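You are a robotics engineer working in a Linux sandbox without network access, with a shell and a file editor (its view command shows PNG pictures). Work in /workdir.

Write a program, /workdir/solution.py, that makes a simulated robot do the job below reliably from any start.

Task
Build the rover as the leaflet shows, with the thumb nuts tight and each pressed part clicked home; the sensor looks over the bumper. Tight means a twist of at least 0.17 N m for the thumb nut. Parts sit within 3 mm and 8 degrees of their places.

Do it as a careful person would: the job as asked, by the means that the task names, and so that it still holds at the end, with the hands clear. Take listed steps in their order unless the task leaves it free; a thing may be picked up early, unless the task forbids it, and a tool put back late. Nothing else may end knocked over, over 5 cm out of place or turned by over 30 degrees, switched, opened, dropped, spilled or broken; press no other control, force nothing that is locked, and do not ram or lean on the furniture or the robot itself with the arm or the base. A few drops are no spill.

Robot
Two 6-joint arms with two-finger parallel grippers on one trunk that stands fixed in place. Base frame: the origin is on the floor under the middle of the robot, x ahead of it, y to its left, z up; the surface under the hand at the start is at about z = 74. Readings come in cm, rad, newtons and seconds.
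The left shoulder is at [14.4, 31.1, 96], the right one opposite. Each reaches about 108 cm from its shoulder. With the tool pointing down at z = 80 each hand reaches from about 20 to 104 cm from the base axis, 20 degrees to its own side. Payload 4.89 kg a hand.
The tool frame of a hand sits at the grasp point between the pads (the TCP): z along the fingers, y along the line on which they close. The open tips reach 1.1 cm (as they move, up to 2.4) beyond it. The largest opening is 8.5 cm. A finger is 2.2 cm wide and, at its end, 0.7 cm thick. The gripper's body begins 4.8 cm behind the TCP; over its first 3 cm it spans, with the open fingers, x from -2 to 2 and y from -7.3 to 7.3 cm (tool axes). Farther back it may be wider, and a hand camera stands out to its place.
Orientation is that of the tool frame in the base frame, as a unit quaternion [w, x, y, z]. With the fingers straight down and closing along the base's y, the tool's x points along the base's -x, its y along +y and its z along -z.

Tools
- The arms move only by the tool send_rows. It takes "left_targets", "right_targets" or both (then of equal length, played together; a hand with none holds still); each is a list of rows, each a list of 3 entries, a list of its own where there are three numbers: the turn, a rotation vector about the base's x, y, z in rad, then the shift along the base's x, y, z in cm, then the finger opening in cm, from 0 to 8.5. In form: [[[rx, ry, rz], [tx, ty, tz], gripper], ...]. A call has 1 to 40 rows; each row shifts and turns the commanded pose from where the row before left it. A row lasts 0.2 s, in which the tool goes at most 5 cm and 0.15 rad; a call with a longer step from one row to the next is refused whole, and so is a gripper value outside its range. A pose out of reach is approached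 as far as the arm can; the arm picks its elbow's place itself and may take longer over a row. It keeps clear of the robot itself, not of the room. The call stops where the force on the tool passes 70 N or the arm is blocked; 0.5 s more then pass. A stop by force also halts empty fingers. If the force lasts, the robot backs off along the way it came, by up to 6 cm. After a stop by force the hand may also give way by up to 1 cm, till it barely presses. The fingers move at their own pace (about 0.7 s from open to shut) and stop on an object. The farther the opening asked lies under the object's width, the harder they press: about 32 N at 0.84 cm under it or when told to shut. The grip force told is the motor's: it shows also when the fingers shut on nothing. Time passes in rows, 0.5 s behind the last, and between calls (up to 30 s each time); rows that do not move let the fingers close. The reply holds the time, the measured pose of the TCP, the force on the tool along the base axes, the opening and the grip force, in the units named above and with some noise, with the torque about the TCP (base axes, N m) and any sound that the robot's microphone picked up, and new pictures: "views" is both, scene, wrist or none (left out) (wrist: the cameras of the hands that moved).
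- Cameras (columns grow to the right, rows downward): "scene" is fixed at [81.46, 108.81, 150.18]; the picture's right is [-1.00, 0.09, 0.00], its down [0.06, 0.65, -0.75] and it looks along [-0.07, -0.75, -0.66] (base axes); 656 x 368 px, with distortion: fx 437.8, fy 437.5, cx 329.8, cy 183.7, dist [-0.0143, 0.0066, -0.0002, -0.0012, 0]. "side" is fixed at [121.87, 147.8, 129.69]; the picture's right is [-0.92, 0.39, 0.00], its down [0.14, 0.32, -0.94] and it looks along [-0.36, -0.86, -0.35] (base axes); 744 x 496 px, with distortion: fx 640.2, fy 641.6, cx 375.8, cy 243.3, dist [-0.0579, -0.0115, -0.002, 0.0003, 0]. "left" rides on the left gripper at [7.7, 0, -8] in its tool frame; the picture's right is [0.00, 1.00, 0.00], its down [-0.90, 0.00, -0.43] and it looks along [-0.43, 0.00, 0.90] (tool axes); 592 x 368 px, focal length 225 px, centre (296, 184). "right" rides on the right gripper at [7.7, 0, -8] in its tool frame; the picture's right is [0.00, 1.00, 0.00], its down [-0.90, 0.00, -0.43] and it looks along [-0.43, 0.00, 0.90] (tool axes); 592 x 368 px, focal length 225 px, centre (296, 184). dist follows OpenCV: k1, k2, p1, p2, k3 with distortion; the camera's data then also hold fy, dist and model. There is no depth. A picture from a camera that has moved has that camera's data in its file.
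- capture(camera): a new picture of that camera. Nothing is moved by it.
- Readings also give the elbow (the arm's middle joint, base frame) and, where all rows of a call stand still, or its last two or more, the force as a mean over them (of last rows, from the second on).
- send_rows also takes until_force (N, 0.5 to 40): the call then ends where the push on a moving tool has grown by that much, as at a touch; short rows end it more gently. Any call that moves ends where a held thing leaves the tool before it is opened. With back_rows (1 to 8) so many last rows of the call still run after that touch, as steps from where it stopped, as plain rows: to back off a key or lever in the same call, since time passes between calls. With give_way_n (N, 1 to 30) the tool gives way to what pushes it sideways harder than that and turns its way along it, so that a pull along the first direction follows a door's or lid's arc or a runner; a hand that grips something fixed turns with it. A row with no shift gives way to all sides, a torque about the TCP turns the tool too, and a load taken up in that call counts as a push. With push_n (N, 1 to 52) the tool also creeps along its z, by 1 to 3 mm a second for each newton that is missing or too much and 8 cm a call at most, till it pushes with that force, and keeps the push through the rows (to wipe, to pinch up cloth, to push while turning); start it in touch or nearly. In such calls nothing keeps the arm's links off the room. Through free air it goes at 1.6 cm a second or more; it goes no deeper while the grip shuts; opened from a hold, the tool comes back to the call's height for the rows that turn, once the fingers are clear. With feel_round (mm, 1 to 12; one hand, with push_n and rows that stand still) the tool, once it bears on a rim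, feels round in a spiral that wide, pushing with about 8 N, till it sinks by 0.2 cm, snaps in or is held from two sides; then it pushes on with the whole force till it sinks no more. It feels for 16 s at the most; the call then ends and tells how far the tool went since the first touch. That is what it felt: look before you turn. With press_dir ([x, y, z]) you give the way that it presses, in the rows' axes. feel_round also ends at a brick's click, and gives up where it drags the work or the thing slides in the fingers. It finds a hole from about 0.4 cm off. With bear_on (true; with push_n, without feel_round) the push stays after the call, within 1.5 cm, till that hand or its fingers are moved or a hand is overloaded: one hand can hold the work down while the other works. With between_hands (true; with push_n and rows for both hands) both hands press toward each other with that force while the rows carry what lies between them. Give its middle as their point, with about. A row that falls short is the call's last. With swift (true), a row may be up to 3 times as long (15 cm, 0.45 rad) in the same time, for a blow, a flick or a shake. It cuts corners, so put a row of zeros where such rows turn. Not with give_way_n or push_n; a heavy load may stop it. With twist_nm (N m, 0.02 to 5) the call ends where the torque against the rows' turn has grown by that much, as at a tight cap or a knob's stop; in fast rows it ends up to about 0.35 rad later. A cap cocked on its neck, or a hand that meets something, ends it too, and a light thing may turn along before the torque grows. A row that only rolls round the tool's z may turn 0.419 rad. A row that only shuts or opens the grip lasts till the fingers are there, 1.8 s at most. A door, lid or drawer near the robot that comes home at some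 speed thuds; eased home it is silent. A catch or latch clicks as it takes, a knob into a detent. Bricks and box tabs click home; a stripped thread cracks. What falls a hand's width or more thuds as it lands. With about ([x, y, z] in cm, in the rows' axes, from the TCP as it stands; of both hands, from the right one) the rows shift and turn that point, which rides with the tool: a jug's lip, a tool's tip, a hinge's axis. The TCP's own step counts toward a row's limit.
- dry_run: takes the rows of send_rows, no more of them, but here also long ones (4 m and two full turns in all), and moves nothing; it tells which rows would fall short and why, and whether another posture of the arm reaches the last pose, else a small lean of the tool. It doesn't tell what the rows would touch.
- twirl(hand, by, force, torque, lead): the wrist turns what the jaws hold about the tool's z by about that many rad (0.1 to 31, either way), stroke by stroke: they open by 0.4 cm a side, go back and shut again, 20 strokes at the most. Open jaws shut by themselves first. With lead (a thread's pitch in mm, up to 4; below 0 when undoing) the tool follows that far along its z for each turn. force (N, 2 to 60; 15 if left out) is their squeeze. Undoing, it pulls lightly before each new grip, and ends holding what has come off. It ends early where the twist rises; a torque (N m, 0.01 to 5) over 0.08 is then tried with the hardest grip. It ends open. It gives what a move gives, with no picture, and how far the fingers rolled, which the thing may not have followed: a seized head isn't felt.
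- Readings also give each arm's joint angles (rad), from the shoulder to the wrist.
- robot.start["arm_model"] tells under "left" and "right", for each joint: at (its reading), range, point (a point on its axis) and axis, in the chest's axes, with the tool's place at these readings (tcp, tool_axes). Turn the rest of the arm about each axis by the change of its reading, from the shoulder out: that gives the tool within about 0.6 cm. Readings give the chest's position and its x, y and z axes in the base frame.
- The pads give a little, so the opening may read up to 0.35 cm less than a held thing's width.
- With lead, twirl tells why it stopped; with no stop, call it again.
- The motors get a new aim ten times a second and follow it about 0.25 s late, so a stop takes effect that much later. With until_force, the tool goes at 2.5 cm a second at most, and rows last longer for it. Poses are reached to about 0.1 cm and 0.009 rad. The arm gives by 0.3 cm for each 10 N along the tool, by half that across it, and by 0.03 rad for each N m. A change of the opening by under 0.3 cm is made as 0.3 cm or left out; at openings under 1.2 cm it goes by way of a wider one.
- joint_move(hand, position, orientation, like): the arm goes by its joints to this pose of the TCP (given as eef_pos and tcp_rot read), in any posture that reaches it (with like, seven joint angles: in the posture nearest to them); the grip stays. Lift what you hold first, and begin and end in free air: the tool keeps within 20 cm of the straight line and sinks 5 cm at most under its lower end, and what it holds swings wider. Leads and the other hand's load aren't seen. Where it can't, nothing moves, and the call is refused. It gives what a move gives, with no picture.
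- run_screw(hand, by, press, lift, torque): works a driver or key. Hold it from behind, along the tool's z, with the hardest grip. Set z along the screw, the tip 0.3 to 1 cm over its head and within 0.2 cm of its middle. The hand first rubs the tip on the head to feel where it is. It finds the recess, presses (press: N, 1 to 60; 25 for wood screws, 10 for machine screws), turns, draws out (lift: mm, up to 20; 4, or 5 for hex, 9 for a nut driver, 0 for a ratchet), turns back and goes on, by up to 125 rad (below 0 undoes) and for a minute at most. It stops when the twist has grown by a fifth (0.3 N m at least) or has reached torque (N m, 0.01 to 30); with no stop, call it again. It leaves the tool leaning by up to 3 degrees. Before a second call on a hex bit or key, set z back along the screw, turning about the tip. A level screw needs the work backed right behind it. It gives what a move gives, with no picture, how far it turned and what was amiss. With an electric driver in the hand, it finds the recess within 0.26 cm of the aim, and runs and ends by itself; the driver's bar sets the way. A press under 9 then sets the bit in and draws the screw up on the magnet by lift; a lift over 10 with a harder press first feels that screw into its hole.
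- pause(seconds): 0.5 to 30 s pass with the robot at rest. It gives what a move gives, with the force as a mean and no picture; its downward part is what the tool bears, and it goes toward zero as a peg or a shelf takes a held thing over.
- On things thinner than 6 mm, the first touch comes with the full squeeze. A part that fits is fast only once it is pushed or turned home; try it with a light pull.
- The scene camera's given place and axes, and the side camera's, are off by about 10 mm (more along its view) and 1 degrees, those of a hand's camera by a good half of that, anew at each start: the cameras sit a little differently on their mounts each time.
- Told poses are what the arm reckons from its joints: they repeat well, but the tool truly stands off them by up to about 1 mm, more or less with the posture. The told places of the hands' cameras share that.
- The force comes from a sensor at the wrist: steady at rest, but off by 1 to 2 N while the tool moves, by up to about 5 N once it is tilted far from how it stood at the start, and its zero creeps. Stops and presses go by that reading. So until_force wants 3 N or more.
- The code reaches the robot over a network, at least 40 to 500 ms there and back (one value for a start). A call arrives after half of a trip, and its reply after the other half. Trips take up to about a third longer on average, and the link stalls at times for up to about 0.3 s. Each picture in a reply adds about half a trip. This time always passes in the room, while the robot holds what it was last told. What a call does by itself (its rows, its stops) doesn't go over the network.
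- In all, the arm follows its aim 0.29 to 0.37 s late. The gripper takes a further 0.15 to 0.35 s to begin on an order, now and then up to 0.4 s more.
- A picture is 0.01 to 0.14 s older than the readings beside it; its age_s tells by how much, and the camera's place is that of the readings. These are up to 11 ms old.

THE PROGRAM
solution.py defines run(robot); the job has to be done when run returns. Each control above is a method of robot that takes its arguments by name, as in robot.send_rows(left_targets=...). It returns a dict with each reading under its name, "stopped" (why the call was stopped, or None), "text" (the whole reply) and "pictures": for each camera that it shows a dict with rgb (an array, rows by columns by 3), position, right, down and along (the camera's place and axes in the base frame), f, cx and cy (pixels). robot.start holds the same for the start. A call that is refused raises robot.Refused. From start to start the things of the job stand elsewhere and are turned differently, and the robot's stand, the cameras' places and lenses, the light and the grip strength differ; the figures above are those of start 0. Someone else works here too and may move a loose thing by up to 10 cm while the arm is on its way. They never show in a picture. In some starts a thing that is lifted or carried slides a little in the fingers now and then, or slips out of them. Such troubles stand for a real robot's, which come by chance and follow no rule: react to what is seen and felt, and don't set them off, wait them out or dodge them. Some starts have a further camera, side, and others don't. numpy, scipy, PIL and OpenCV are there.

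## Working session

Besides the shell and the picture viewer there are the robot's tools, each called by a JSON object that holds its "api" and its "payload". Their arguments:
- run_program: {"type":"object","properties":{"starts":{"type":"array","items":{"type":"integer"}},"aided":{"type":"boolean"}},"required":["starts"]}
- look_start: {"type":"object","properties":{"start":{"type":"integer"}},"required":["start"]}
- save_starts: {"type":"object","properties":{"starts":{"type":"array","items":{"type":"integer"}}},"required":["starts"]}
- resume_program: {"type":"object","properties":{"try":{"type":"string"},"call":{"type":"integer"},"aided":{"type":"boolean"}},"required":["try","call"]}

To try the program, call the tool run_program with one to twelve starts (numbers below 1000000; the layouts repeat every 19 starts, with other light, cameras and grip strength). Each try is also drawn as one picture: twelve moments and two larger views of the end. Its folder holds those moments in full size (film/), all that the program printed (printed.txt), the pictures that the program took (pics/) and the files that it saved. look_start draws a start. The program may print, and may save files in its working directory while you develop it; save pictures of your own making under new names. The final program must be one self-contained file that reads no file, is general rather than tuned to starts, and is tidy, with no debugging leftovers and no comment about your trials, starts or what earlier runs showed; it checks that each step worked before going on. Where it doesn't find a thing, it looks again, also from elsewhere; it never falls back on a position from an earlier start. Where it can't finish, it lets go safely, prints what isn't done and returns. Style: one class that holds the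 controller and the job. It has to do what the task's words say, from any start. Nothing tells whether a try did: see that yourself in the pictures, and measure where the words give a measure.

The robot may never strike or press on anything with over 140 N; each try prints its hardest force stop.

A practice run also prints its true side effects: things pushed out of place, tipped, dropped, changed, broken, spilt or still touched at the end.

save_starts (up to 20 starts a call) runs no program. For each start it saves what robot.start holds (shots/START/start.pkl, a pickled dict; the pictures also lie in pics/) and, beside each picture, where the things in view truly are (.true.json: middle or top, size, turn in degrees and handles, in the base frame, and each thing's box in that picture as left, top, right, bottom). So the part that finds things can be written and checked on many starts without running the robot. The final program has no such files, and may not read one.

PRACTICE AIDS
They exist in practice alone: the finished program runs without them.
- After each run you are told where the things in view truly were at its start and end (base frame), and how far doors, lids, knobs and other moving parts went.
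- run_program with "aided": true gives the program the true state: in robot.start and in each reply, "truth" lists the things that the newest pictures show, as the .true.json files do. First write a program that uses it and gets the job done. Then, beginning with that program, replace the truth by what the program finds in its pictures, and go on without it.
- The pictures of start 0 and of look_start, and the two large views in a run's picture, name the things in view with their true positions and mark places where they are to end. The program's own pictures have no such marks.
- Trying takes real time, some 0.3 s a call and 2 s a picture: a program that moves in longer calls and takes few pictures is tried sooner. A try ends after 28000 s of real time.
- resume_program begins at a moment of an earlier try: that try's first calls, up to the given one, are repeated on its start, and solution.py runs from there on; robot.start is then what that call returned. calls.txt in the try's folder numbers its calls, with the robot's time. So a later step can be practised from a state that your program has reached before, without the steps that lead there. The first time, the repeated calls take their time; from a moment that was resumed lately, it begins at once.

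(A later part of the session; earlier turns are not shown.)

View /tmp/a.png

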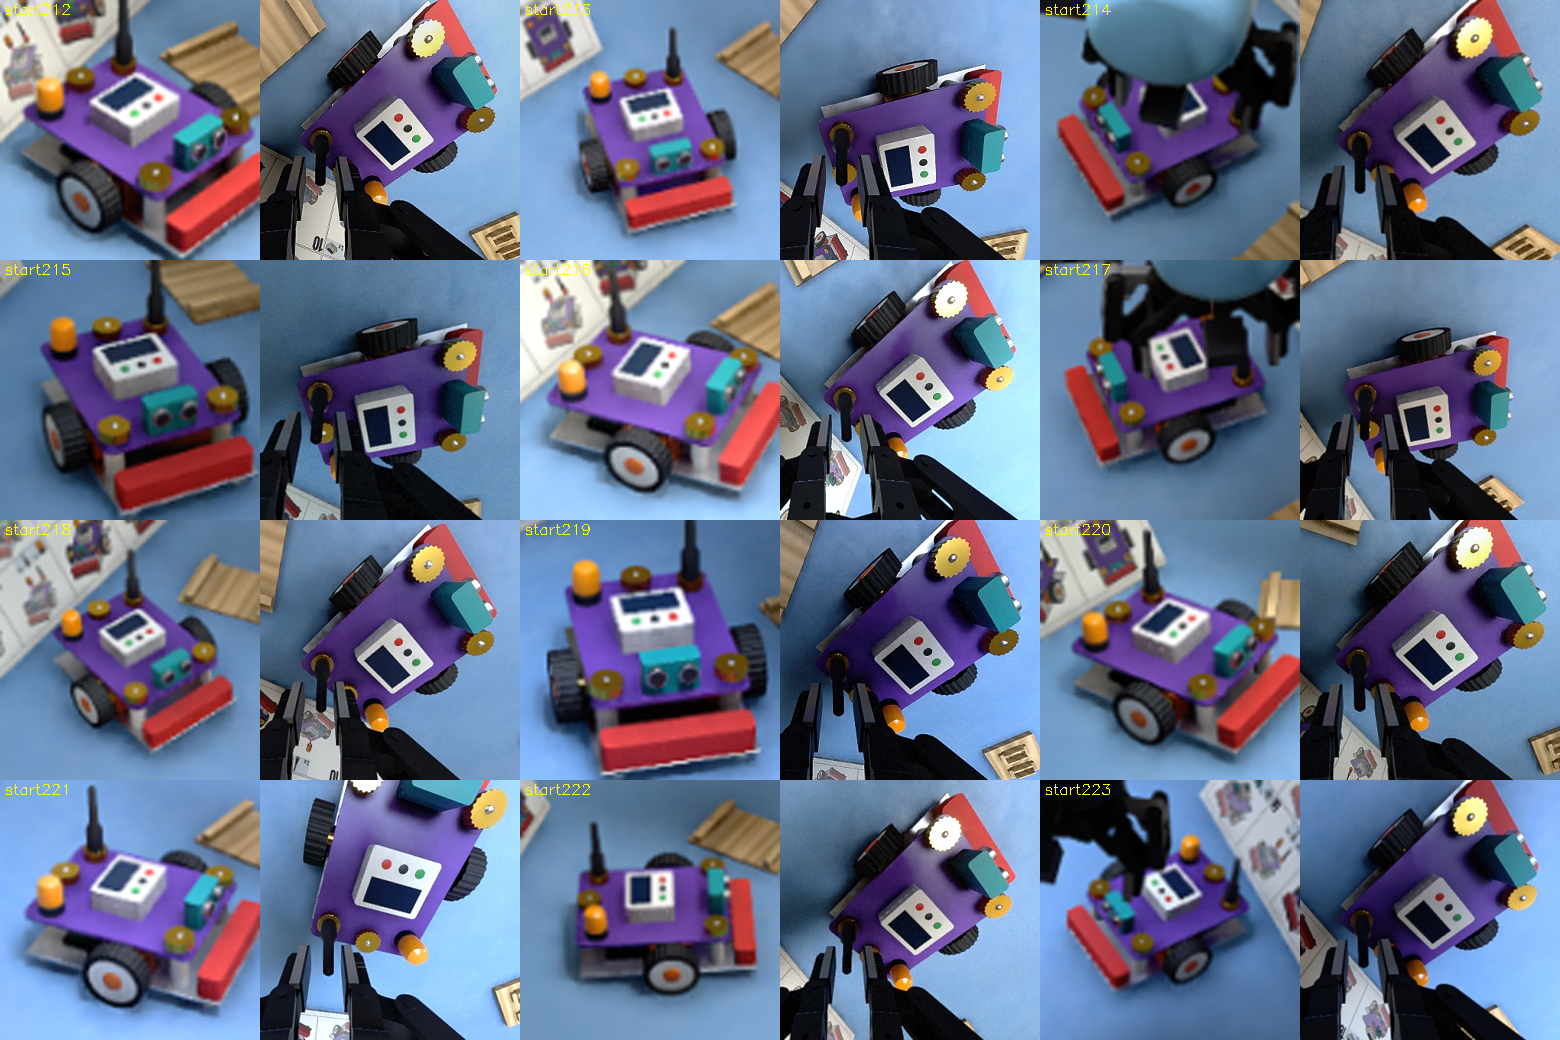

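```bash
cd /workdir && grep -n "pop" runs/033_start214/log.txt | head; echo; cat runs/033_start219/printed.txt | head -40; echo; cat runs/033_start220/printed.txt | head -40; echo; cat runs/033_start216/printed.txt | head; cat dev/ev; cat dev/chk.py
```

```text
131:  #79 t150.3 send_ l n5 [0 0 0] {'push_n': 1} -> [84.94, 35.65, 79.6] F[ 0.8 -0.4  0.5] M[0.04 0.11 0.01] g4.19/30.5 {'heard': 'pop'} 

Setback: the motor slipped out of the fingers.
Setback: the nut does not sit in its place.
Setback: the nut is fast, but not seen in its place.
The rover is built.

Setback: the nut slipped out of the fingers.
Setback: the fingers missed the nut.
The rover is built.

The rover is built.
#!/bin/bash
# recovery events of a run, from step $2 on, at most $3 lines
grep -E "^ (INJECT|FOUND|DRAG|SETDOWN|PRINT|pick|FINGER|sink|SITS)|^==|rror|look" /workdir/runs/$1/log.txt | sed -n "/^== $2/,\$p" | awk '/look/{n=$1; next} /^ sink/{printf "%s ", $3; next} {print n, $0}' | sed -E 's/  */ /g; s/\[ /[/g; s/ \]/]/g; s/([0-9]\.[0-9])[0-9]+( |\])/\1\2/g; s/ spare.*//; s/PRINT Setback: //; s/ cpu.*//' | cut -c1-130 | head -${3:-30}
# chk.py RUN : clicks, nut torques, setbacks and arm blocks of each start
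import sys,glob,re
for d in sorted(glob.glob(f'/workdir/runs/{sys.argv[1]}_start*')):
    t=open(d+'/log.txt').read()
    tw=[max(map(float,m.split())) for m in re.findall(r'TIGHTEN \w+ \[(.*?)\]',t)]
    heard=re.findall(r"'heard': '([^']*)'",t)
    print(d[-3:],'snaps',sum('snap' in h for h in heard),[h for h in heard if h!='snap'],tw,'tips',t.count('FINGERTIPS'),'blocked',t.count('arm was blocked'),'lost',re.findall(r'FOUND (\w+)',t))
```

```bash
cd /workdir && wc -l src/*.py && cat src/f_job.py
```

```text
  182 src/a_geo.py
  193 src/b_parts.py
  509 src/c_vision.py
  250 src/d_arm.py
  683 src/f_job.py
 1817 total
# ------------------------------------------------------------------------------------ the job

def make_step(kind, base, place, entry, pressed=False):
    """A part's place on its base, and how far from there it is still free."""
    return Record(kind=kind, base=base, place=place, entry=entry, pressed=pressed, part=None, fast=False)


def leaflet_steps():
    return [
        *[make_step('motor', 'chassis', upright(3.975 * s, 0, 1.65, np.pi * (s < 0)), 1.3) for s in SIDES],
        *[make_step('clip', 'chassis', upright(4.5 * s, 0, 1.5), 1.3, True) for s in SIDES],
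        *[make_step('wheel', 'chassis', upright(7.1 * s, 0, 2.85, np.pi * (s < 0)), 1.2, True) for s in SIDES[::-1]],
        make_step('bumper', 'chassis', upright(0, -7.5, 1.5), 1.2, True),
        make_step('battery', 'chassis', upright(0, 4.71, 1.5), 0.8),
        *[make_step('spacer', 'chassis', upright(x, y, 1.5), 5.45) for x, y in STUDS],
        make_step('deck', 'chassis', upright(0, DECK_Y, 5.1), 1.85),
        *[make_step('nut', 'chassis', upright(x, y, 5.5), 1.45) for x, y in STUDS],
        make_step('sensor', 'deck', upright(0, -6.5, 0.4), 0.85, True),
        make_step('controller', 'deck', upright(0, 0.3, 0.4), 1.1, True),
        make_step('beacon', 'deck', upright(-4.2, 5.7, 0.4), 0.95, True),
        make_step('antenna', 'deck', upright(4.2, 5.7, 0.4), 0.95, True)]


KIT = {'deck': 1, 'full rack': 1, 'bumper': 1, 'battery': 1, 'controller': 1, 'sensor': 1, 'motor': 2,
       'beacon': 1, 'clip': 2, 'antenna': 1, 'nut': 3, 'spacer': 3}
# Reach and bearing of the left hand for views of the whole table, as seen from its shoulder.
OVERVIEWS = ((74, 0.0), (57, -0.5), (78, -0.3), (62, 0.25), (52, -0.85), (42, -0.3))
# Heights at which the hand may travel (0 for straight on), and the reach that it then keeps to spare.
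LOW_WAYS = ((0, 0), (83, 1), (85, 2), (87, 2))
HIGH_WAYS = ((89, 3), (95, 5), (95, 15), (105, 12), (108, 25))
THREAD_PITCH_MM, THREAD_LENGTH, TIGHT_NM, FIRST_ROLL = 0.8, 0.48, 0.23, -1.3
# How far a pose may be off, along and about the axes.
STEADY = np.array([0.03, 0.03, 0, 0, 0, 0.003])
IN_PLACE = np.array([0.2, 0.2, 0.2, 0.03, 0.03, 0.03])
HELD_FIRMLY = np.array([0.1, 0.05, 0.02, 0.003, 0.003, 0.01])
HELD_LOOSELY = np.array([0.04, 0.05, 0.5, 0.01, 0.04, 0.01])
ATTEMPTS = 5


class RoverBuilder:
    """Moves the arms, keeps track of the things on the table, and works through the leaflet.

    Whatever goes wrong raises a RuntimeError, upon which the step in hand is tried again.
    """

    def __init__(self, robot):
        self.robot = robot
        self.readings = dict(robot.start)
        self.aim = {hand: self.tool(hand) for hand in SHOULDERS}
        self.opening = {hand: min(self.gap(hand), 8.5) for hand in SHOULDERS}
        self.mount = np.eye(4)
        self.things = []
        self.rover = []
        self.overviews = []
        self.blocked = []
        self.held = None
        self.steps = leaflet_steps()
        self.step = self.steps[0]

    # -------------------------------------------------------------------------------- moving

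    def call(self, control, **arguments):
        try:
            reply = getattr(self.robot, control)(**arguments)
        except self.robot.Refused as refusal:
            raise RuntimeError(f'the robot refused a call: {refusal}') from refusal
        self.readings.update(reply)
        if 'snap' in str(reply.get('heard')) and self.step.pressed:
            self.step.fast = True
        return reply

    def tool(self, hand='left'):
        w, x, y, z = self.readings[f'{hand}_tcp_rot']
        return frame(self.readings[f'{hand}_eef_pos'], Rotation.from_quat([x, y, z, w]).as_rotvec())

    def gap(self, hand='left'):
        return self.readings[f'{hand}_finger_gap']

    def move(self, goal, hand='left', stride=4.5, **options):
        """Go straight to the goal; gives the reason if the arm stopped on the way."""
        poses = [self.aim[hand]] + route(hand, self.aim[hand], goal, stride)
        rows = [[turn_of(b @ inverse(a)).tolist(), (b - a)[:3, 3].tolist(), float(self.opening[hand])]
                for a, b in zip(poses, poses[1:])]
        for first in range(0, len(rows), 40):
            stopped = self.call('send_rows', **{f'{hand}_targets': rows[first:first + 40]}, **options)['stopped']
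            if stopped:
                break
        self.aim[hand] = self.tool(hand) if stopped else goal
        self.check_load()
        return stopped

    def go(self, goal, hand='left', stride=4.5, **options):
        """A move that has to get through."""
        stopped = self.move(goal, hand, stride, **options)
        if stopped:
            raise RuntimeError(f'the {hand} hand was stopped: {stopped}')
        if distance(self.tool(hand), goal) > 0.15:
            self.aim[hand] = self.tool(hand)

    def check_load(self):
        if self.held and self.gap() < self.held.width - 0.6:
            part, self.held = self.held, None
            part.pose, part.lost = self.tool() @ part.in_hand, True
            raise RuntimeError(f'the {part.kind} slipped out of the fingers')

    def push(self, force, rows=5, **options):
        """Press along the fingers for a moment; a push of 1 N takes the load off again."""
        still = [[[0, 0, 0], [0, 0, 0], float(self.opening['left'])]] * rows
        self.call('send_rows', left_targets=still, push_n=force, **options)
        self.aim['left'] = self.tool()
        self.check_load()

    def set_fingers(self, opening):
        self.opening['left'] = opening
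        self.move(self.aim['left'])

    def obstacles(self, *but):
        return cloud_of([thing for thing in self.things if not thing.lost and not among(thing, (self.held, *but))])

    def room(self, tool, cloud, enough=1.2):
        """The room that the left hand and its load would have at this pose."""
        room = clearance('left', tool, max(self.gap(), self.opening['left']), cloud, enough)
        if self.held:
            load = placed(self.held, tool @ self.held.in_hand)
            room = min(room, room_around(load, cloud, enough), above_table(load))
        return room

    def way_to(self, goal):
        """Corners of a free way to the goal, or None; only near its ends may it be as narrow as they are."""
        start, cloud = self.aim['left'], self.obstacles()
        ends = [(end, self.room(end, cloud)) for end in (start, goal)]

        def free(pose):
            least = min(1.2, *(room + 0.2 * max(distance(pose, end) - 4, 0) for end, room in ends)) - 0.1
            return reachable('left', pose, 0.1) and self.room(pose, cloud) > least

        for height, spare in HIGH_WAYS if any(thing.lost for thing in self.things) else LOW_WAYS + HIGH_WAYS:
            corners = [drawn_in('left', shifted(end, max(height - end[2, 3], 0) * Z), spare)
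                       for end in (start, goal) if height] + [goal]
            if all(free(pose) for a, b in zip([start] + corners, corners) for pose in route('left', a, b, 1.5)):
                return corners
        return None

    def travel(self, goal):
        """Go to the goal by a free way, more gently with a part in hand."""
        corners = self.way_to(goal)
        if corners is None:
            raise RuntimeError('the hand has no free way')
        for corner in corners:
            if not np.allclose(corner, self.aim['left'], atol=0.01):
                self.go(corner, stride=2.5 if self.held else 4.5)

    # -------------------------------------------------------------------------------- looking

    def look(self):
        """A view from where the hand is; loose things that are gone from it are noted as lost."""
        picture = self.call('capture', camera='left')['pictures']['left']
        view = make_view(picture, self.mount, self.gap())
        if self.held:
            self.held.pose = view.tool @ self.held.in_hand
        for thing in vanished(view, self.things):
            thing.lost |= not (thing.trusted or among(thing, self.rover + [self.step.part]))
        return view

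    def look_at(self, point, away, turn=0.0, lean=0.0):
        """A view of the point from the first free place near the wanted one, or None."""
        cloud = self.obstacles()
        changes = product((0, 4, 10, 16), (0, 0.3, 0.6, 0.8), (0, -0.4, 0.4, -turn / 2, -turn))
        for farther, more, aside in sorted(changes, key=lambda change: np.abs(change) @ [0.3, 2, 1.5]):
            tool = vantage(point, away + farther, outward('left', point) + turn + aside, lean + more)
            if reachable('left', tool) and self.room(tool, cloud, enough=2.5) > 2 and self.way_to(tool):
                self.travel(tool)
                return self.look()
        return None

    def look_around(self, point, away, sides):
        """Views of the point from as many as possible of the sides, each a turn and a lean."""
        return list(filter(None, [self.look_at(point, away, *side) for side in sides]))

    def overview(self, reach, bearing):
        self.travel(shifted(pointing(bearing - 0.4), SHOULDERS['left'] + reach * along(bearing) + 11 * Z))
        return self.look()

    def all_of(self, kind):
        return [thing for thing in self.things if thing.kind == kind]

    def others(self, thing):
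        return [other for other in self.things if other is not thing and not other.lost]

    def calibrate(self, views, blurs):
        """Fit the place of the camera on the hand together with all things known."""
        fit(self.things, views, self.things, ON_TABLE, blurs, calibrate=True)
        self.mount = inverse(views[0].told) @ views[0].pose

    def take_stock(self, kind, count, views):
        """Find so many things of a kind; while in doubt, look closer at the candidates, and then farther afield."""
        inspected = []
        while True:
            found = [thing for thing in find(kind, views, self.things) if thing.likeness > FAINT][:count + 1]
            weakest, rival = ([thing.likeness for thing in found] + [0] * (count + 1))[count - 1:count + 1]
            doubtful = [centre_of(thing) for thing in found if thing.likeness < max(LIKELY, rival + 0.15) and self.rover
                        and all(np.linalg.norm(centre_of(thing) - place) > 4 for place in inspected)]
            if weakest > max(LIKELY, rival + 0.15):
                break
            if doubtful:
                inspected.append(doubtful[0])
                views += self.look_around(doubtful[0], 23, [(0, 0)])
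            elif len(self.overviews) < len(OVERVIEWS) and weakest < rival + 0.3:
                self.overviews.append(self.overview(*OVERVIEWS[len(self.overviews)]))
                views.append(self.overviews[-1])
            elif weakest > POSSIBLE:
                break
            else:
                raise RuntimeError(f'no {kind} was found')
        self.things += found[:count]

    def survey(self):
        """Park the right hand, and find everything on the table."""
        self.go(shifted(pointing(0.0), SHOULDERS['right'] + [36, 2, 12]), 'right')
        self.set_fingers(8.5)
        self.overviews = [self.overview(*place) for place in OVERVIEWS[:2]]
        views = list(self.overviews)
        self.take_stock('chassis', 1, views)
        self.rover = self.things[:1]
        centre = apply(self.rover[0].pose, 1.5 * Z)
        self.things.append(find_leaflet(views, self.things, centre))
        views += self.look_around(centre, 21, ((-1.6, 0.2), (-0.2, -0.15), (0.3, 0.5), (1.8, 0.2)))
        self.calibrate(views, (10, 6, 3, 2))
        for kind, count in KIT.items():
            self.take_stock(kind, count, views)
            if kind == 'bumper':
                self.calibrate(views, (4, 2, 1))
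        rack = self.all_of('full rack')[0]
        rack.kind, rack.shape = 'rack', SHAPES['rack']
        self.things += [make_thing('wheel', rack.pose @ frame(slot)) for slot in RACK_SLOTS]
        views += self.look_around(centre_of(rack), 22, ((-0.7, 0.3), (0.5, 0.3)))
        for wheel in self.all_of('wheel'):
            self.face_cap(wheel, views[-2:])
        self.calibrate(views, (3, 2, 1, 0.8))
        self.things.append(make_thing('riser', shifted(self.all_of('deck')[0].pose, -DECK_RISER * Z)))
        self.overviews = [against(view, self.things) for view in self.overviews]

    def face_cap(self, wheel, views):
        """Settle which way round a wheel stands."""
        ways = spun(wheel, (0, np.pi))
        fit(ways, views, self.others(wheel), ON_TABLE)
        masks = [covered(view, [view.fingers]) for view in views]
        wheel.pose = max(ways, key=lambda way: rate(way, views, masks)).pose

    def shows(self, part, view):
        """Whether the view shows the part about where it should be; if so, its pose is refined."""
        trial = placed(part, part.pose)
        turns = YAW_PERIODS[part.kind] > 0 or not stands(part)
        fit([trial], [view], self.others(part), ON_TABLE * [1, 1, 1, 1, 1, turns], (5, 2.5, 1.2, 0.8))
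        if trial.support > SEEN:
            part.pose = trial.pose
        return trial.support > SEEN

    def places_to_search(self, part):
        """Where a lost part was last, and then wherever a view of the table shows a stray patch of its colour."""
        searched = [centre_of(part) * [1, 1, 0] + (TABLE_HEIGHT + 1) * Z]
        yield searched[0]
        for where in OVERVIEWS:
            view = against(self.overview(*where), self.others(part))
            hidden = view.tints[BLUE] > 128
            for place in colour_patches(view, hidden, *SIGNS[part.kind]):
                if (all(np.linalg.norm(place - other) > 12 for other in searched)
                        and on_table(view, view.depth == 0, place, part.shape.radius + 1)):
                    searched.append(place)
                    yield place

    def search(self, part):
        """The best find of a lost part: seen from above at the likely places, and then closely from all round."""
        best = None
        for place in self.places_to_search(part):
            found = None
            for away, sides in ((25, ((-1.3, 0), (0, 0), (1.3, 0))), (18, ((2, 0.35), (0, 0.35), (-2, 0.35)))):
                views = self.look_around(place, away, sides)
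                found = find_stray(part.kind, views, self.others(part), place) if len(views) > 1 else found
                if not found:
                    break
                place = centre_of(found)
            if found and found.likeness > (best.likeness if best else POSSIBLE):
                best = found
                if best.likeness > LIKELY:
                    break
        return best

    def find_lost(self):
        """Search for each part that isn't where it was."""
        for part in [thing for thing in self.things if thing.lost]:
            found = self.search(part)
            if found is None:
                raise RuntimeError(f'the {part.kind} was not found again')
            part.pose, part.lost, part.trusted = found.pose, False, distance(found.pose, part.pose) < 0.3
< truncated lines 302-385 >
...re(margin, 4)
        table = np.zeros(around.shape[:-1], bool)
        for view in self.overviews:
            pixels = project(view, around)
            table |= within(view, pixels, 0) & (tint(view, BLUE, pixels) > 0.5)
        return table.mean(-1) > 0.9

    def free_places(self, part):
        """Spots of bare table for the part that the upright hand reaches, the handiest first."""
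        spots = SHOULDERS['left'] * [1, 1, 0] + TABLE_HEIGHT * Z + square(86, 58)
        reach = np.linalg.norm(spots[:, :2] - SHOULDERS['left'][:2], axis=1)
        cloud = np.vstack([self.obstacles(), *self.blocked])
        spots = [spot for spot in spots[(reach > 45) & (reach < 86) & self.over_table(spots, 6)]
                 if np.linalg.norm((cloud - spot)[:, :2], axis=1).min() > 5]
        ends = np.array([centre_of(part), centre_of(self.rover[0])])
        return sorted(spots, key=lambda spot: np.linalg.norm(ends - spot, axis=1).sum())

    def landing_pose(self, spot, yaw):
        """The tool pose at which the held part, as upright as may be, or a finger meets the table."""
        part = self.held
        tool = pointing(yaw) @ frame(turn=landing(part.kind, part.in_hand, part.grip.width)[1])
        tool = shifted(tool, spot - centre_of(placed(part, tool @ part.in_hand)))
        gripper = Record(shape=gripper_shape(part.grip.width), pose=tool)
        return shifted(tool, -min(above_table(placed(part, tool @ part.in_hand)), above_table(gripper)) * Z)

    def set_down(self, target=None):
        """Put the held part on the table, where a grip from straight above can take it to the target."""
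        part, cloud = self.held, self.obstacles()
        part.in_hand = righted(part.kind, part.in_hand, -Z) if part.kind == 'wheel' else part.in_hand
        self.measure_load(self.look())
        for spot in self.free_places(part)[:40]:
            costs = {yaw: grip_cost(shifted(self.landing_pose(spot, yaw), 0.6 * Z), part.grip.release, cloud, 0.5)
                     for yaw in np.arange(12) * TURN / 12}
            for yaw in sorted((yaw for yaw in costs if costs[yaw] < np.inf), key=costs.get):
                tool = self.landing_pose(spot, yaw)
                rest = placed(part, righted(part.kind, tool @ part.in_hand, Z))
                handy = target is None or not stands(rest) or seating_grips(rest, target, cloud)
                if handy and room_around(rest, cloud, 2) > 1.5 and self.way_to(shifted(tool, 5 * Z)):
                    self.travel(shifted(tool, 5 * Z))
                    self.measure_load(self.look())
                    tool = self.landing_pose(spot, yaw)
                    self.blocked.append(spot)
                    self.go(shifted(tool, 0.8 * Z), stride=0.5, until_force=8)
                    self.blocked.pop()
                    self.move(shifted(tool, -0.2 * Z), stride=0.1, until_force=3.5)
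                    self.let_go()
                    part.pose = righted(part.kind, part.pose, Z)
                    part.lost = part.pose[2, 2] < 0.9
                    part.pose = grounded(placed(part, levelled(part)))
                    return
        raise RuntimeError(f'there is no room to set the {part.kind} down')

    def drag(self, part):
        """Slide a part into the open with the finger tips on its top; False if there is no way to."""
        cloud = self.obstacles(part)
        tool = touching(summit(part), cloud)
        shift = None if tool is None else drag_for(part, tool, cloud, lambda point: self.over_table(point, 3))
        if shift is None:
            return False
        self.opening['left'] = 0
        self.travel(backed(tool, 3))
        part.lost = True
        self.go(shifted(tool, 0.7 * Z), stride=1.0, until_force=5)
        self.move(shifted(tool, -0.6 * Z), stride=0.25, until_force=4)
        self.move(shifted(self.aim['left'], shift), stride=0.3, push_n=5, press_dir=[0, 0, -1])
        self.aim['left'] = self.tool()
        self.go(shifted(self.tool(), 4 * Z), stride=1.5)
        part.pose = shifted(part.pose, shift)
        return True

    def fetch(self, step):
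        """Get the part into the hand, gripped so that it can go to its place."""
        part, target = step.part, self.target(step)
        for _ in range(10):
            self.find_lost()
            cloud = self.obstacles(part)
            grips = seating_grips(part, target, cloud)
            grip = grips[0] if grips else carrying_grip(part, cloud)
            if grip is None and self.drag(part):
                continue
            grip = grip or carrying_grip(part, cloud, play=0.5, least=0.02)
            if grip is None:
                part.lost = True
                raise RuntimeError(f'the {part.kind} is out of reach')
            toppled = not stands(part)
            if self.pick(part, grip):
                if grips:
                    part.in_hand = part.in_hand @ grip.pose @ inverse(grips[1].pose)
                    return
                self.set_down(target)
                part.lost |= toppled
        raise RuntimeError(f'the {part.kind} could not be taken up')

    # -------------------------------------------------------------------------------- assembling

    def target(self, step):
        return self.all_of(step.base)[0].pose @ step.place

    def line_up(self, step, offset, hover=0.0):
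        """Hold the part exactly at this offset from its place; gives the tool pose for the place."""
        part, located = self.held, False
        for _ in range(4):
            above = shifted(self.target(step) @ inverse(part.in_hand), offset + hover * Z)
            if distance(above, self.aim['left']) > 1:
                self.travel(shifted(above, 1.5 * Z))
            self.go(above, stride=0.5)
            view = self.look()
            self.measure_load(view)
            if not self.track_rover(view) and not located:
                self.locate_rover()
                located = True
                continue
            tool = self.target(step) @ inverse(part.in_hand)
            if distance(shifted(tool, offset + hover * Z), above) < 0.3:
                self.go(shifted(tool, offset), stride=0.5)
                return tool
        raise RuntimeError(f'the {part.kind} could not be lined up')

    def sink_to(self, height):
        """Lower the hand till it bears; tells how far above this height that was."""
        self.move(shifted(self.aim['left'], (height - 0.4 - self.tool()[2, 3]) * Z), stride=0.2, until_force=5)
        return self.tool()[2, 3] - height

    def lower_into_place(self, step):
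        """Lower the held part into its place, feeling for the way if it catches; one that sticks is left there."""
        for slack in (0.35, 0.55, 0.65):
            seat = self.line_up(step, (step.entry + 0.5) * Z)[2, 3]
            height = seat + THREAD_LENGTH * (step.kind == 'nut')
            short = self.sink_to(height)
            for force, options in ((7, {}), (10, {'feel_round': 4})):
                if short > slack:
                    self.push(force, **options)
                    self.push(1, rows=2)
                    short = self.sink_to(height)
            if short <= slack:
                return
            lift = seat + step.entry + 0.5 - self.tool()[2, 3]
            if self.move(shifted(self.aim['left'], lift * Z), stride=0.25, until_force=5):
                self.sink_to(height)
                return
        raise RuntimeError(f'the {step.kind} would not go into its place')

    def slide_onto_shaft(self, step):
        """Slide the held wheel along its motor's shaft till it bears."""
        for _ in range(3):
            out = self.target(step)[:3, 0]
            tool = self.line_up(step, (step.entry + 0.5) * out, hover=4.0)
            self.move(shifted(tool, -0.15 * out), stride=0.1, until_force=8)
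            if (self.tool() - tool)[:3, 3] @ out < 0.4:
                return
            self.go(shifted(tool, (step.entry + 0.5) * out), stride=0.3)
            self.go(shifted(self.aim['left'], 4 * Z), stride=1.0)
        raise RuntimeError('the wheel would not go onto its shaft')

    def press(self, step, forces):
        """Press harder and harder till the part clicks or the fingers slide."""
        height = self.tool()[2, 3]
        for force in forces:
            if not step.fast and height - self.tool()[2, 3] < 0.25:
                self.push(force)
        self.push(1)

    def press_home(self, step):
        """Press on the part with shut fingers; on the controller, behind its buttons."""
        top = apply(self.target(step), [0, 0.4 * (step.kind == 'controller'), step.part.shape.corners[-1, 2]])
        cloud = self.obstacles(step.part)
        tool = min((shifted(pointing(yaw), top + finger_tip(0) * Z) for yaw in np.arange(12) * TURN / 12),
                   key=lambda tool: grip_cost(tool, 0, cloud, 0.1))
        self.travel(shifted(tool, 3 * Z))
        self.set_fingers(0)
        self.move(shifted(tool, -0.5 * Z), stride=0.25, until_force=5)
        self.press(step, (30, 45))
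        self.go(shifted(tool, 3 * Z), stride=1.5)

    def squeeze_home(self, step):
        """Squeeze the wheel against the back of its motor: one finger on its cap, the other between the motors."""
        back = self.target(step) @ frame((0.35 - abs(step.place[0, 3]), 0, 0.6))
        cloud = self.obstacles(step.part, *self.rover)
        tool = min((back @ frame((8.1 / 2, 0, finger_tip(7.4))) @ pointing(s * TURN / 4) for s in SIDES),
                   key=lambda tool: grip_cost(tool, 8.1, cloud, 0.1))
        self.opening['left'] = 8.1
        self.travel(shifted(tool, 2 * Z))
        if not self.move(tool, stride=0.2, until_force=5):
            self.set_fingers(5.5)
            self.set_fingers(8.1)
        self.go(shifted(tool, 4 * Z), stride=1.5)

    def screw_down(self, step):
        """Run the nut down its thread and tighten it."""
        faces, nut = PINCHES['nut'][0], shifted(self.target(step), THREAD_LENGTH * Z)
        grip = min((grip for base in faces.frames for grip in grips_of(faces, base, faces.seating)),
                   key=lambda grip: abs(posture('left', nut @ grip.pose).roll - FIRST_ROLL))
        tool = nut @ grip.pose
        self.opening['left'] = grip.opening
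        self.travel(shifted(tool, 2 * Z))
        for _ in range(6):
            self.go(tool, stride=0.4)
            stopped = self.call('twirl', hand='left', by=31, lead=THREAD_PITCH_MM, torque=0.07)['stopped']
            self.aim['left'] = self.tool()
            if self.gap() < grip.width - 0.6:
                raise RuntimeError('the nut came off its stud')
            if stopped and self.tighten(grip):
                step.fast = True
                break
            tool = shifted(tool, self.tool()[:3, 3] - tool[:3, 3])
        self.go(backed(self.tool(), 4.5), stride=1.5)

    def twist(self):
        return -float(np.dot(self.readings['left_wrist_torque'], self.tool()[:3, 2]))

    def tighten(self, grip):
        """Turn the nut on in small steps, bearing down on it a little; tells whether it came tight."""
        twists = [self.twist()]
        self.set_fingers(0)
        self.push(5, rows=3)
        while twists[-1] - twists[0] < TIGHT_NM and (len(twists) < 5 or twists[-1] > twists[-5] + 0.03):
            self.move(self.aim['left'] @ frame(turn=0.08 * Z))
            twists.append(self.twist())
        self.push(1, rows=2)
        self.set_fingers(grip.opening)
        return max(twists) - twists[0] > TIGHT_NM - 0.03

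    def put_in(self, step):
        """Bring the part to its place and let go of it there."""
        self.fetch(step)
        if step.kind == 'wheel':
            self.slide_onto_shaft(step)
        else:
            self.lower_into_place(step)
            if step.pressed:
                self.press(step, (20, 30, 38))
        self.let_go()

    def install(self, step, again):
        """Take one step of the leaflet, or what is left of it, and check the result."""
        slack = {'nut': THREAD_LENGTH + 0.3, 'wheel': 0.45}.get(step.kind, 0.3)
        nearby = again and distance(step.part.pose, self.target(step)) < 12
        if not step.fast and not (nearby and self.sits(step, slack)):
            step.part.lost |= again
            self.put_in(step)
            if not step.fast and not self.sits(step, slack):
                raise RuntimeError(f'the {step.kind} does not sit in its place')
        if step.pressed or step.kind == 'nut':
            if not step.fast:
                {'wheel': self.squeeze_home, 'nut': self.screw_down}.get(step.kind, self.press_home)(step)
            if not step.fast:
                raise RuntimeError(f'the {step.kind} did not come fast')
            if not self.sits(step):
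                raise RuntimeError(f'the {step.kind} is fast, but not seen in its place')

    def get_clear(self):
        """Draw the hand back, and put down whatever it holds."""
        self.aim['left'] = self.tool()
        if not self.held:
            self.set_fingers(min(self.gap() + 0.6, 8.5))
        self.move(backed(self.tool(), 5), stride=1.0, until_force=15)
        self.aim['left'] = self.tool()
        if self.held:
            self.set_down()
        self.set_fingers(8.5)

    def carry_out(self, step):
        """Do a step, recovering from setbacks."""
        self.step = step
        loose = [part for part in self.all_of(step.kind) if not among(part, self.rover)]
        step.part = min(loose, key=lambda part: np.linalg.norm(part.pose[:3, 3] - SHOULDERS['left']))
        for attempt in range(ATTEMPTS):
            try:
                if attempt:
                    self.get_clear()
                    self.locate_rover()
                self.install(step, again=attempt > 0)
                self.rover.append(step.part)
                return
            except RuntimeError as setback:
                print(f'Setback: {setback}.')
        raise RuntimeError(f'the {step.kind} could not be fitted')

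    def withdraw(self):
        """Leave the hand empty, open and well away from the table."""
        try:
            self.get_clear()
        except RuntimeError:
            if self.held:
                self.move(shifted(self.aim['left'], -20 * Z), stride=0.5, until_force=5)
                self.let_go()
        self.go(drawn_in('left', shifted(self.aim['left'], (105 - self.aim['left'][2, 3]) * Z), 25))

    def build(self):
        try:
            self.survey()
            while self.steps:
                self.carry_out(self.steps[0])
                self.steps.pop(0)
            print('The rover is built.')
        except Exception as trouble:
            print(f'Stopped, as {trouble}. Not done: {", ".join(step.kind for step in self.steps)}.')
        try:
            self.withdraw()
        except RuntimeError as trouble:
            print(f'The hand could not be withdrawn: {trouble}.')


def run(robot):
    RoverBuilder(robot).build()
```

```bash
cd /workdir && sed -n 298,388p src/f_job.py
```

```text
        """Refit the rover, as far as it is built, as one body; False if the view doesn't show it."""
        body = joined(self.rover)
        others = [thing for thing in self.things if not among(thing, self.rover) and not thing.lost]
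        if search:
            hidden = covered(view, others + [view.fingers])
            body = best_match([view], [hidden], spun(body, np.arange(36) * TURN / 36), square(12, 25))
        fit([body], [view], others, freedom, (3, 1.5, 0.8) if freedom is STEADY else (8, 4, 2, 1, 0.8))
        if body.support < SEEN:
            return False
        change = body.pose @ inverse(self.rover[0].pose)
        for part in self.rover:
            part.pose = change @ part.pose
        return True

    def locate_rover(self):
        """Take a good look at the rover, which may have shifted."""
        for turn in (0, 1.2, -1.2):
            view = self.look_at(apply(self.rover[0].pose, 3 * Z), 25, turn)
            if view and (self.track_rover(view, ON_TABLE) or self.track_rover(view, ON_TABLE, search=True)):
                return
        raise RuntimeError('the rover was not found again')

    def measure_load(self, view):
        """Refit the held part in the fingers; it counts as having slid only if that fits clearly better."""
        part = self.held
        firm, *slid = (placed(part, shifted(part.pose, -way * Z)) for way in (0, 0, 0.4, 0.8))
        fit([firm], [view], self.others(part), HELD_FIRMLY, (1.5, 0.8), axes=view.tool)
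        fit(slid, [view], self.others(part), HELD_LOOSELY, (3, 1.5, 0.8), axes=view.tool)
        firm.support += 0.1 * (distance(firm.pose, part.pose) < 0.15)
        part.pose = max([firm] + slid, key=lambda trial: trial.support).pose
        part.in_hand = inverse(view.tool) @ part.pose

    def sits(self, step, allowed=0.3):
        """Whether the part is seen in its place, give or take so much."""
        for turn in (None, 0.8, -0.8):
            view = self.look() if turn is None else self.look_at(self.target(step)[:3, 3], 20, turn)
            if view and self.track_rover(view, ON_TABLE):
                trial = placed(step.part, self.target(step))
                freedom = IN_PLACE * [1, 1, 1, 1, 1, YAW_PERIODS[step.kind] > 0]
                fit([trial], [view], self.others(step.part), freedom)
                off = inverse(self.target(step)) @ trial.pose
                if trial.support > SEEN and distance(off, np.eye(4)) < allowed and np.linalg.norm(turn_of(off)) < 0.1:
                    step.part.pose, step.part.lost = trial.pose if step.kind == 'deck' else self.target(step), False
                    return True
        return False

    # -------------------------------------------------------------------------------- handling

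    def pick(self, part, grip):
        """Take the part up by this grip; False if it or another thing has turned out to be elsewhere."""
        planned = part.pose
        self.opening['left'] = grip.opening
        self.travel(backed(planned @ grip.pose, 4.5))
        part.lost = not self.shows(part, self.look())
        off = inverse(planned) @ part.pose
        if (any(thing.lost for thing in self.things) or distance(off, np.eye(4)) > 0.6
                or np.linalg.norm(turn_of(off)) > 0.15):
            return False
        tool = part.pose @ grip.pose
        self.go(backed(tool, 3.5))
        part.lost = True
        self.go(tool, stride=0.5, until_force=8)
        self.set_fingers(max(grip.width - 1.2, 0))
        if abs(self.gap() - grip.width + 0.1) > 0.4:
            raise RuntimeError(f'the fingers missed the {part.kind}')
        self.held, part.grip, part.width, part.lost = part, grip, self.gap(), False
        part.in_hand = inverse(self.tool()) @ part.pose
        part.in_hand[1, 3] = inverse(grip.pose)[1, 3]
        lift = 6 if part.kind != 'deck' and above_table(part) > 1.2 else 3
        self.go(shifted(tool, lift * Z), stride=1.0)
        return True

    def let_go(self):
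        """Open the fingers a little and draw back."""
        part, self.held = self.held, None
        part.pose = self.tool() @ part.in_hand
        self.set_fingers(part.grip.release)
        self.go(backed(self.tool(), 4.5), stride=1.5)

    def over_table(self, points, margin):
        """Whether the first views showed table top under the points and this far around them."""
        around = (points * [1, 1, 0] + TABLE_HEIGHT * Z)[..., None, :] + square(margin, 4)
        table = np.zeros(around.shape[:-1], bool)
        for view in self.overviews:
            pixels = project(view, around)
            table |= within(view, pixels, 0) & (tint(view, BLUE, pixels) > 0.5)
        return table.mean(-1) > 0.9

    def free_places(self, part):
        """Spots of bare table for the part that the upright hand reaches, the handiest first."""
        spots = SHOULDERS['left'] * [1, 1, 0] + TABLE_HEIGHT * Z + square(86, 58)
```

```bash
cd /workdir && grep -n -E "SITS|PRINT|^==|TIGHTEN|FOUND" runs/033_start219/log.txt | cut -c1-200 | tail -45; echo; grep -h "SITS" runs/03[03]_start*/log.txt | head -3
```

```text
204: SITS clip True sup0.60 d [ 0.06  0.01 -0.02] r[ 0.1 -0.3 -0.1] fast True
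205:== 04_wheel after call 134 cpu 60 wall 489
247: SITS wheel True sup0.38 d [-0.01  0.03  0.02] r[ 0.4 -0.6  0.3] fast False
257: SITS wheel True sup0.43 d [ 0.07 -0.03  0.18] r[ 0.2  0.1 -0.1] fast True
258:== 05_wheel after call 173 cpu 63 wall 585
296: SITS wheel True sup0.63 d [ 0.04 -0.05  0.06] r[ 0.5  0.7 -0.1] fast False
304: SITS wheel True sup0.48 d [0.05 0.04 0.17] r[0.1 0.3 0.2] fast True
305:== 06_bumper after call 206 cpu 71 wall 675
329: SITS bumper True sup0.70 d [ 0.    0.02 -0.05] r[ 0.1  0.5 -0.5] fast True
330:== 07_battery after call 223 cpu 72 wall 719
381: SITS battery True sup0.60 d [ 0.09 -0.01  0.06] r[-1.  -0.2  0.1] fast False
382:== 08_spacer after call 260 cpu 75 wall 793
406: SITS spacer True sup0.52 d [-0.07  0.03  0.08] r[ 0.1  0.  -0. ] fast False
407:== 09_spacer after call 277 cpu 76 wall 830
430: SITS spacer True sup0.53 d [0.06 0.01 0.07] r[ 0.2  0.2 -0. ] fast False
431:== 10_spacer after call 293 cpu 78 wall 865
455: SITS spacer True sup0.42 d [-0.01  0.    0.06] r[ 0.1  0.1 -0. ] fast False
456:== 11_deck after call 310 cpu 79 wall 909
480: SITS deck True sup0.67 d [ 0.09  0.   -0.03] r[-0.1 -0.1 -0.2] fast False
481:== 12_nut after call 327 cpu 80 wall 945
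506: SITS nut True sup0.24 d [-0.12 -0.06  0.04] r[-0.   0.1  0. ] fast False
520: TIGHTEN True [0.   0.14 0.17 0.21 0.26] grip0.2
524: SITS nut True sup0.26 d [ 0.02 -0.01 -0.02] r[ 0.1 -0.  -0. ] fast True
525:== 13_nut after call 359 cpu 83 wall 1349
549: SITS nut True sup0.29 d [-0.17 -0.06  0.03] r[ 0.   0.6 -0. ] fast False
565: TIGHTEN True [0.   0.09 0.1  0.14 0.16 0.19 0.26] grip0.1
569: SITS nut True sup0.27 d [ 0.02  0.01 -0.  ] r[ 0.2 -0.1 -0. ] fast True
570:== 14_nut after call 392 cpu 86 wall 1622
597: SITS nut False sup0.17 d [0.03 0.12 0.06] r[0.  0.1 0. ] fast False
598: PRINT Setback: the nut does not sit in its place.
607: SITS nut True sup0.29 d [-0.07  0.17  0.15] r[-0.   0.1 -0. ] fast False
620: TIGHTEN True [0.   0.13 0.15 0.23] grip0.0
630: SITS nut False sup0.14 d [ 0.04 -0.   -0.03] r[0. 0. 0.] fast True
631: PRINT Setback: the nut is fast, but not seen in its place.
640: SITS nut True sup0.23 d [-0.   -0.04 -0.03] r[-0.1  0.  -0. ] fast True
641:== 15_sensor after call 440 cpu 92 wall 1969
670: SITS sensor True sup0.32 d [-0.04 -0.02  0.06] r[ 0.2  0.2 -0.3] fast True
671:== 16_controller after call 461 cpu 94 wall 2026
696: SITS controller True sup0.74 d [-0.02  0.01  0.03] r[0.4 0.2 0.4] fast True
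697:== 17_beacon after call 479 cpu 96 wall 2084
723: SITS beacon True sup0.55 d [ 0.04 -0.02  0.07] r[-0.3 -0.2  0. ] fast True
724:== 18_antenna after call 498 cpu 99 wall 2131
748: SITS antenna True sup0.43 d [ 0.05 -0.05  0.1 ] r[0.1 0.2 0. ] fast True
749: PRINT The rover is built.
754:== end after call 519 cpu 101 wall 2180

 SITS motor True sup0.60 d [ 0.02  0.   -0.05] r[ 0.4  0.8 -0. ] fast False
 SITS motor True sup0.56 d [0.11 0.05 0.02] r[-0.2  1.4 -0.2] fast False
 SITS clip True sup0.65 d [ 0.04 -0.01 -0.03] r[-0.1 -0.3 -0. ] fast True
```

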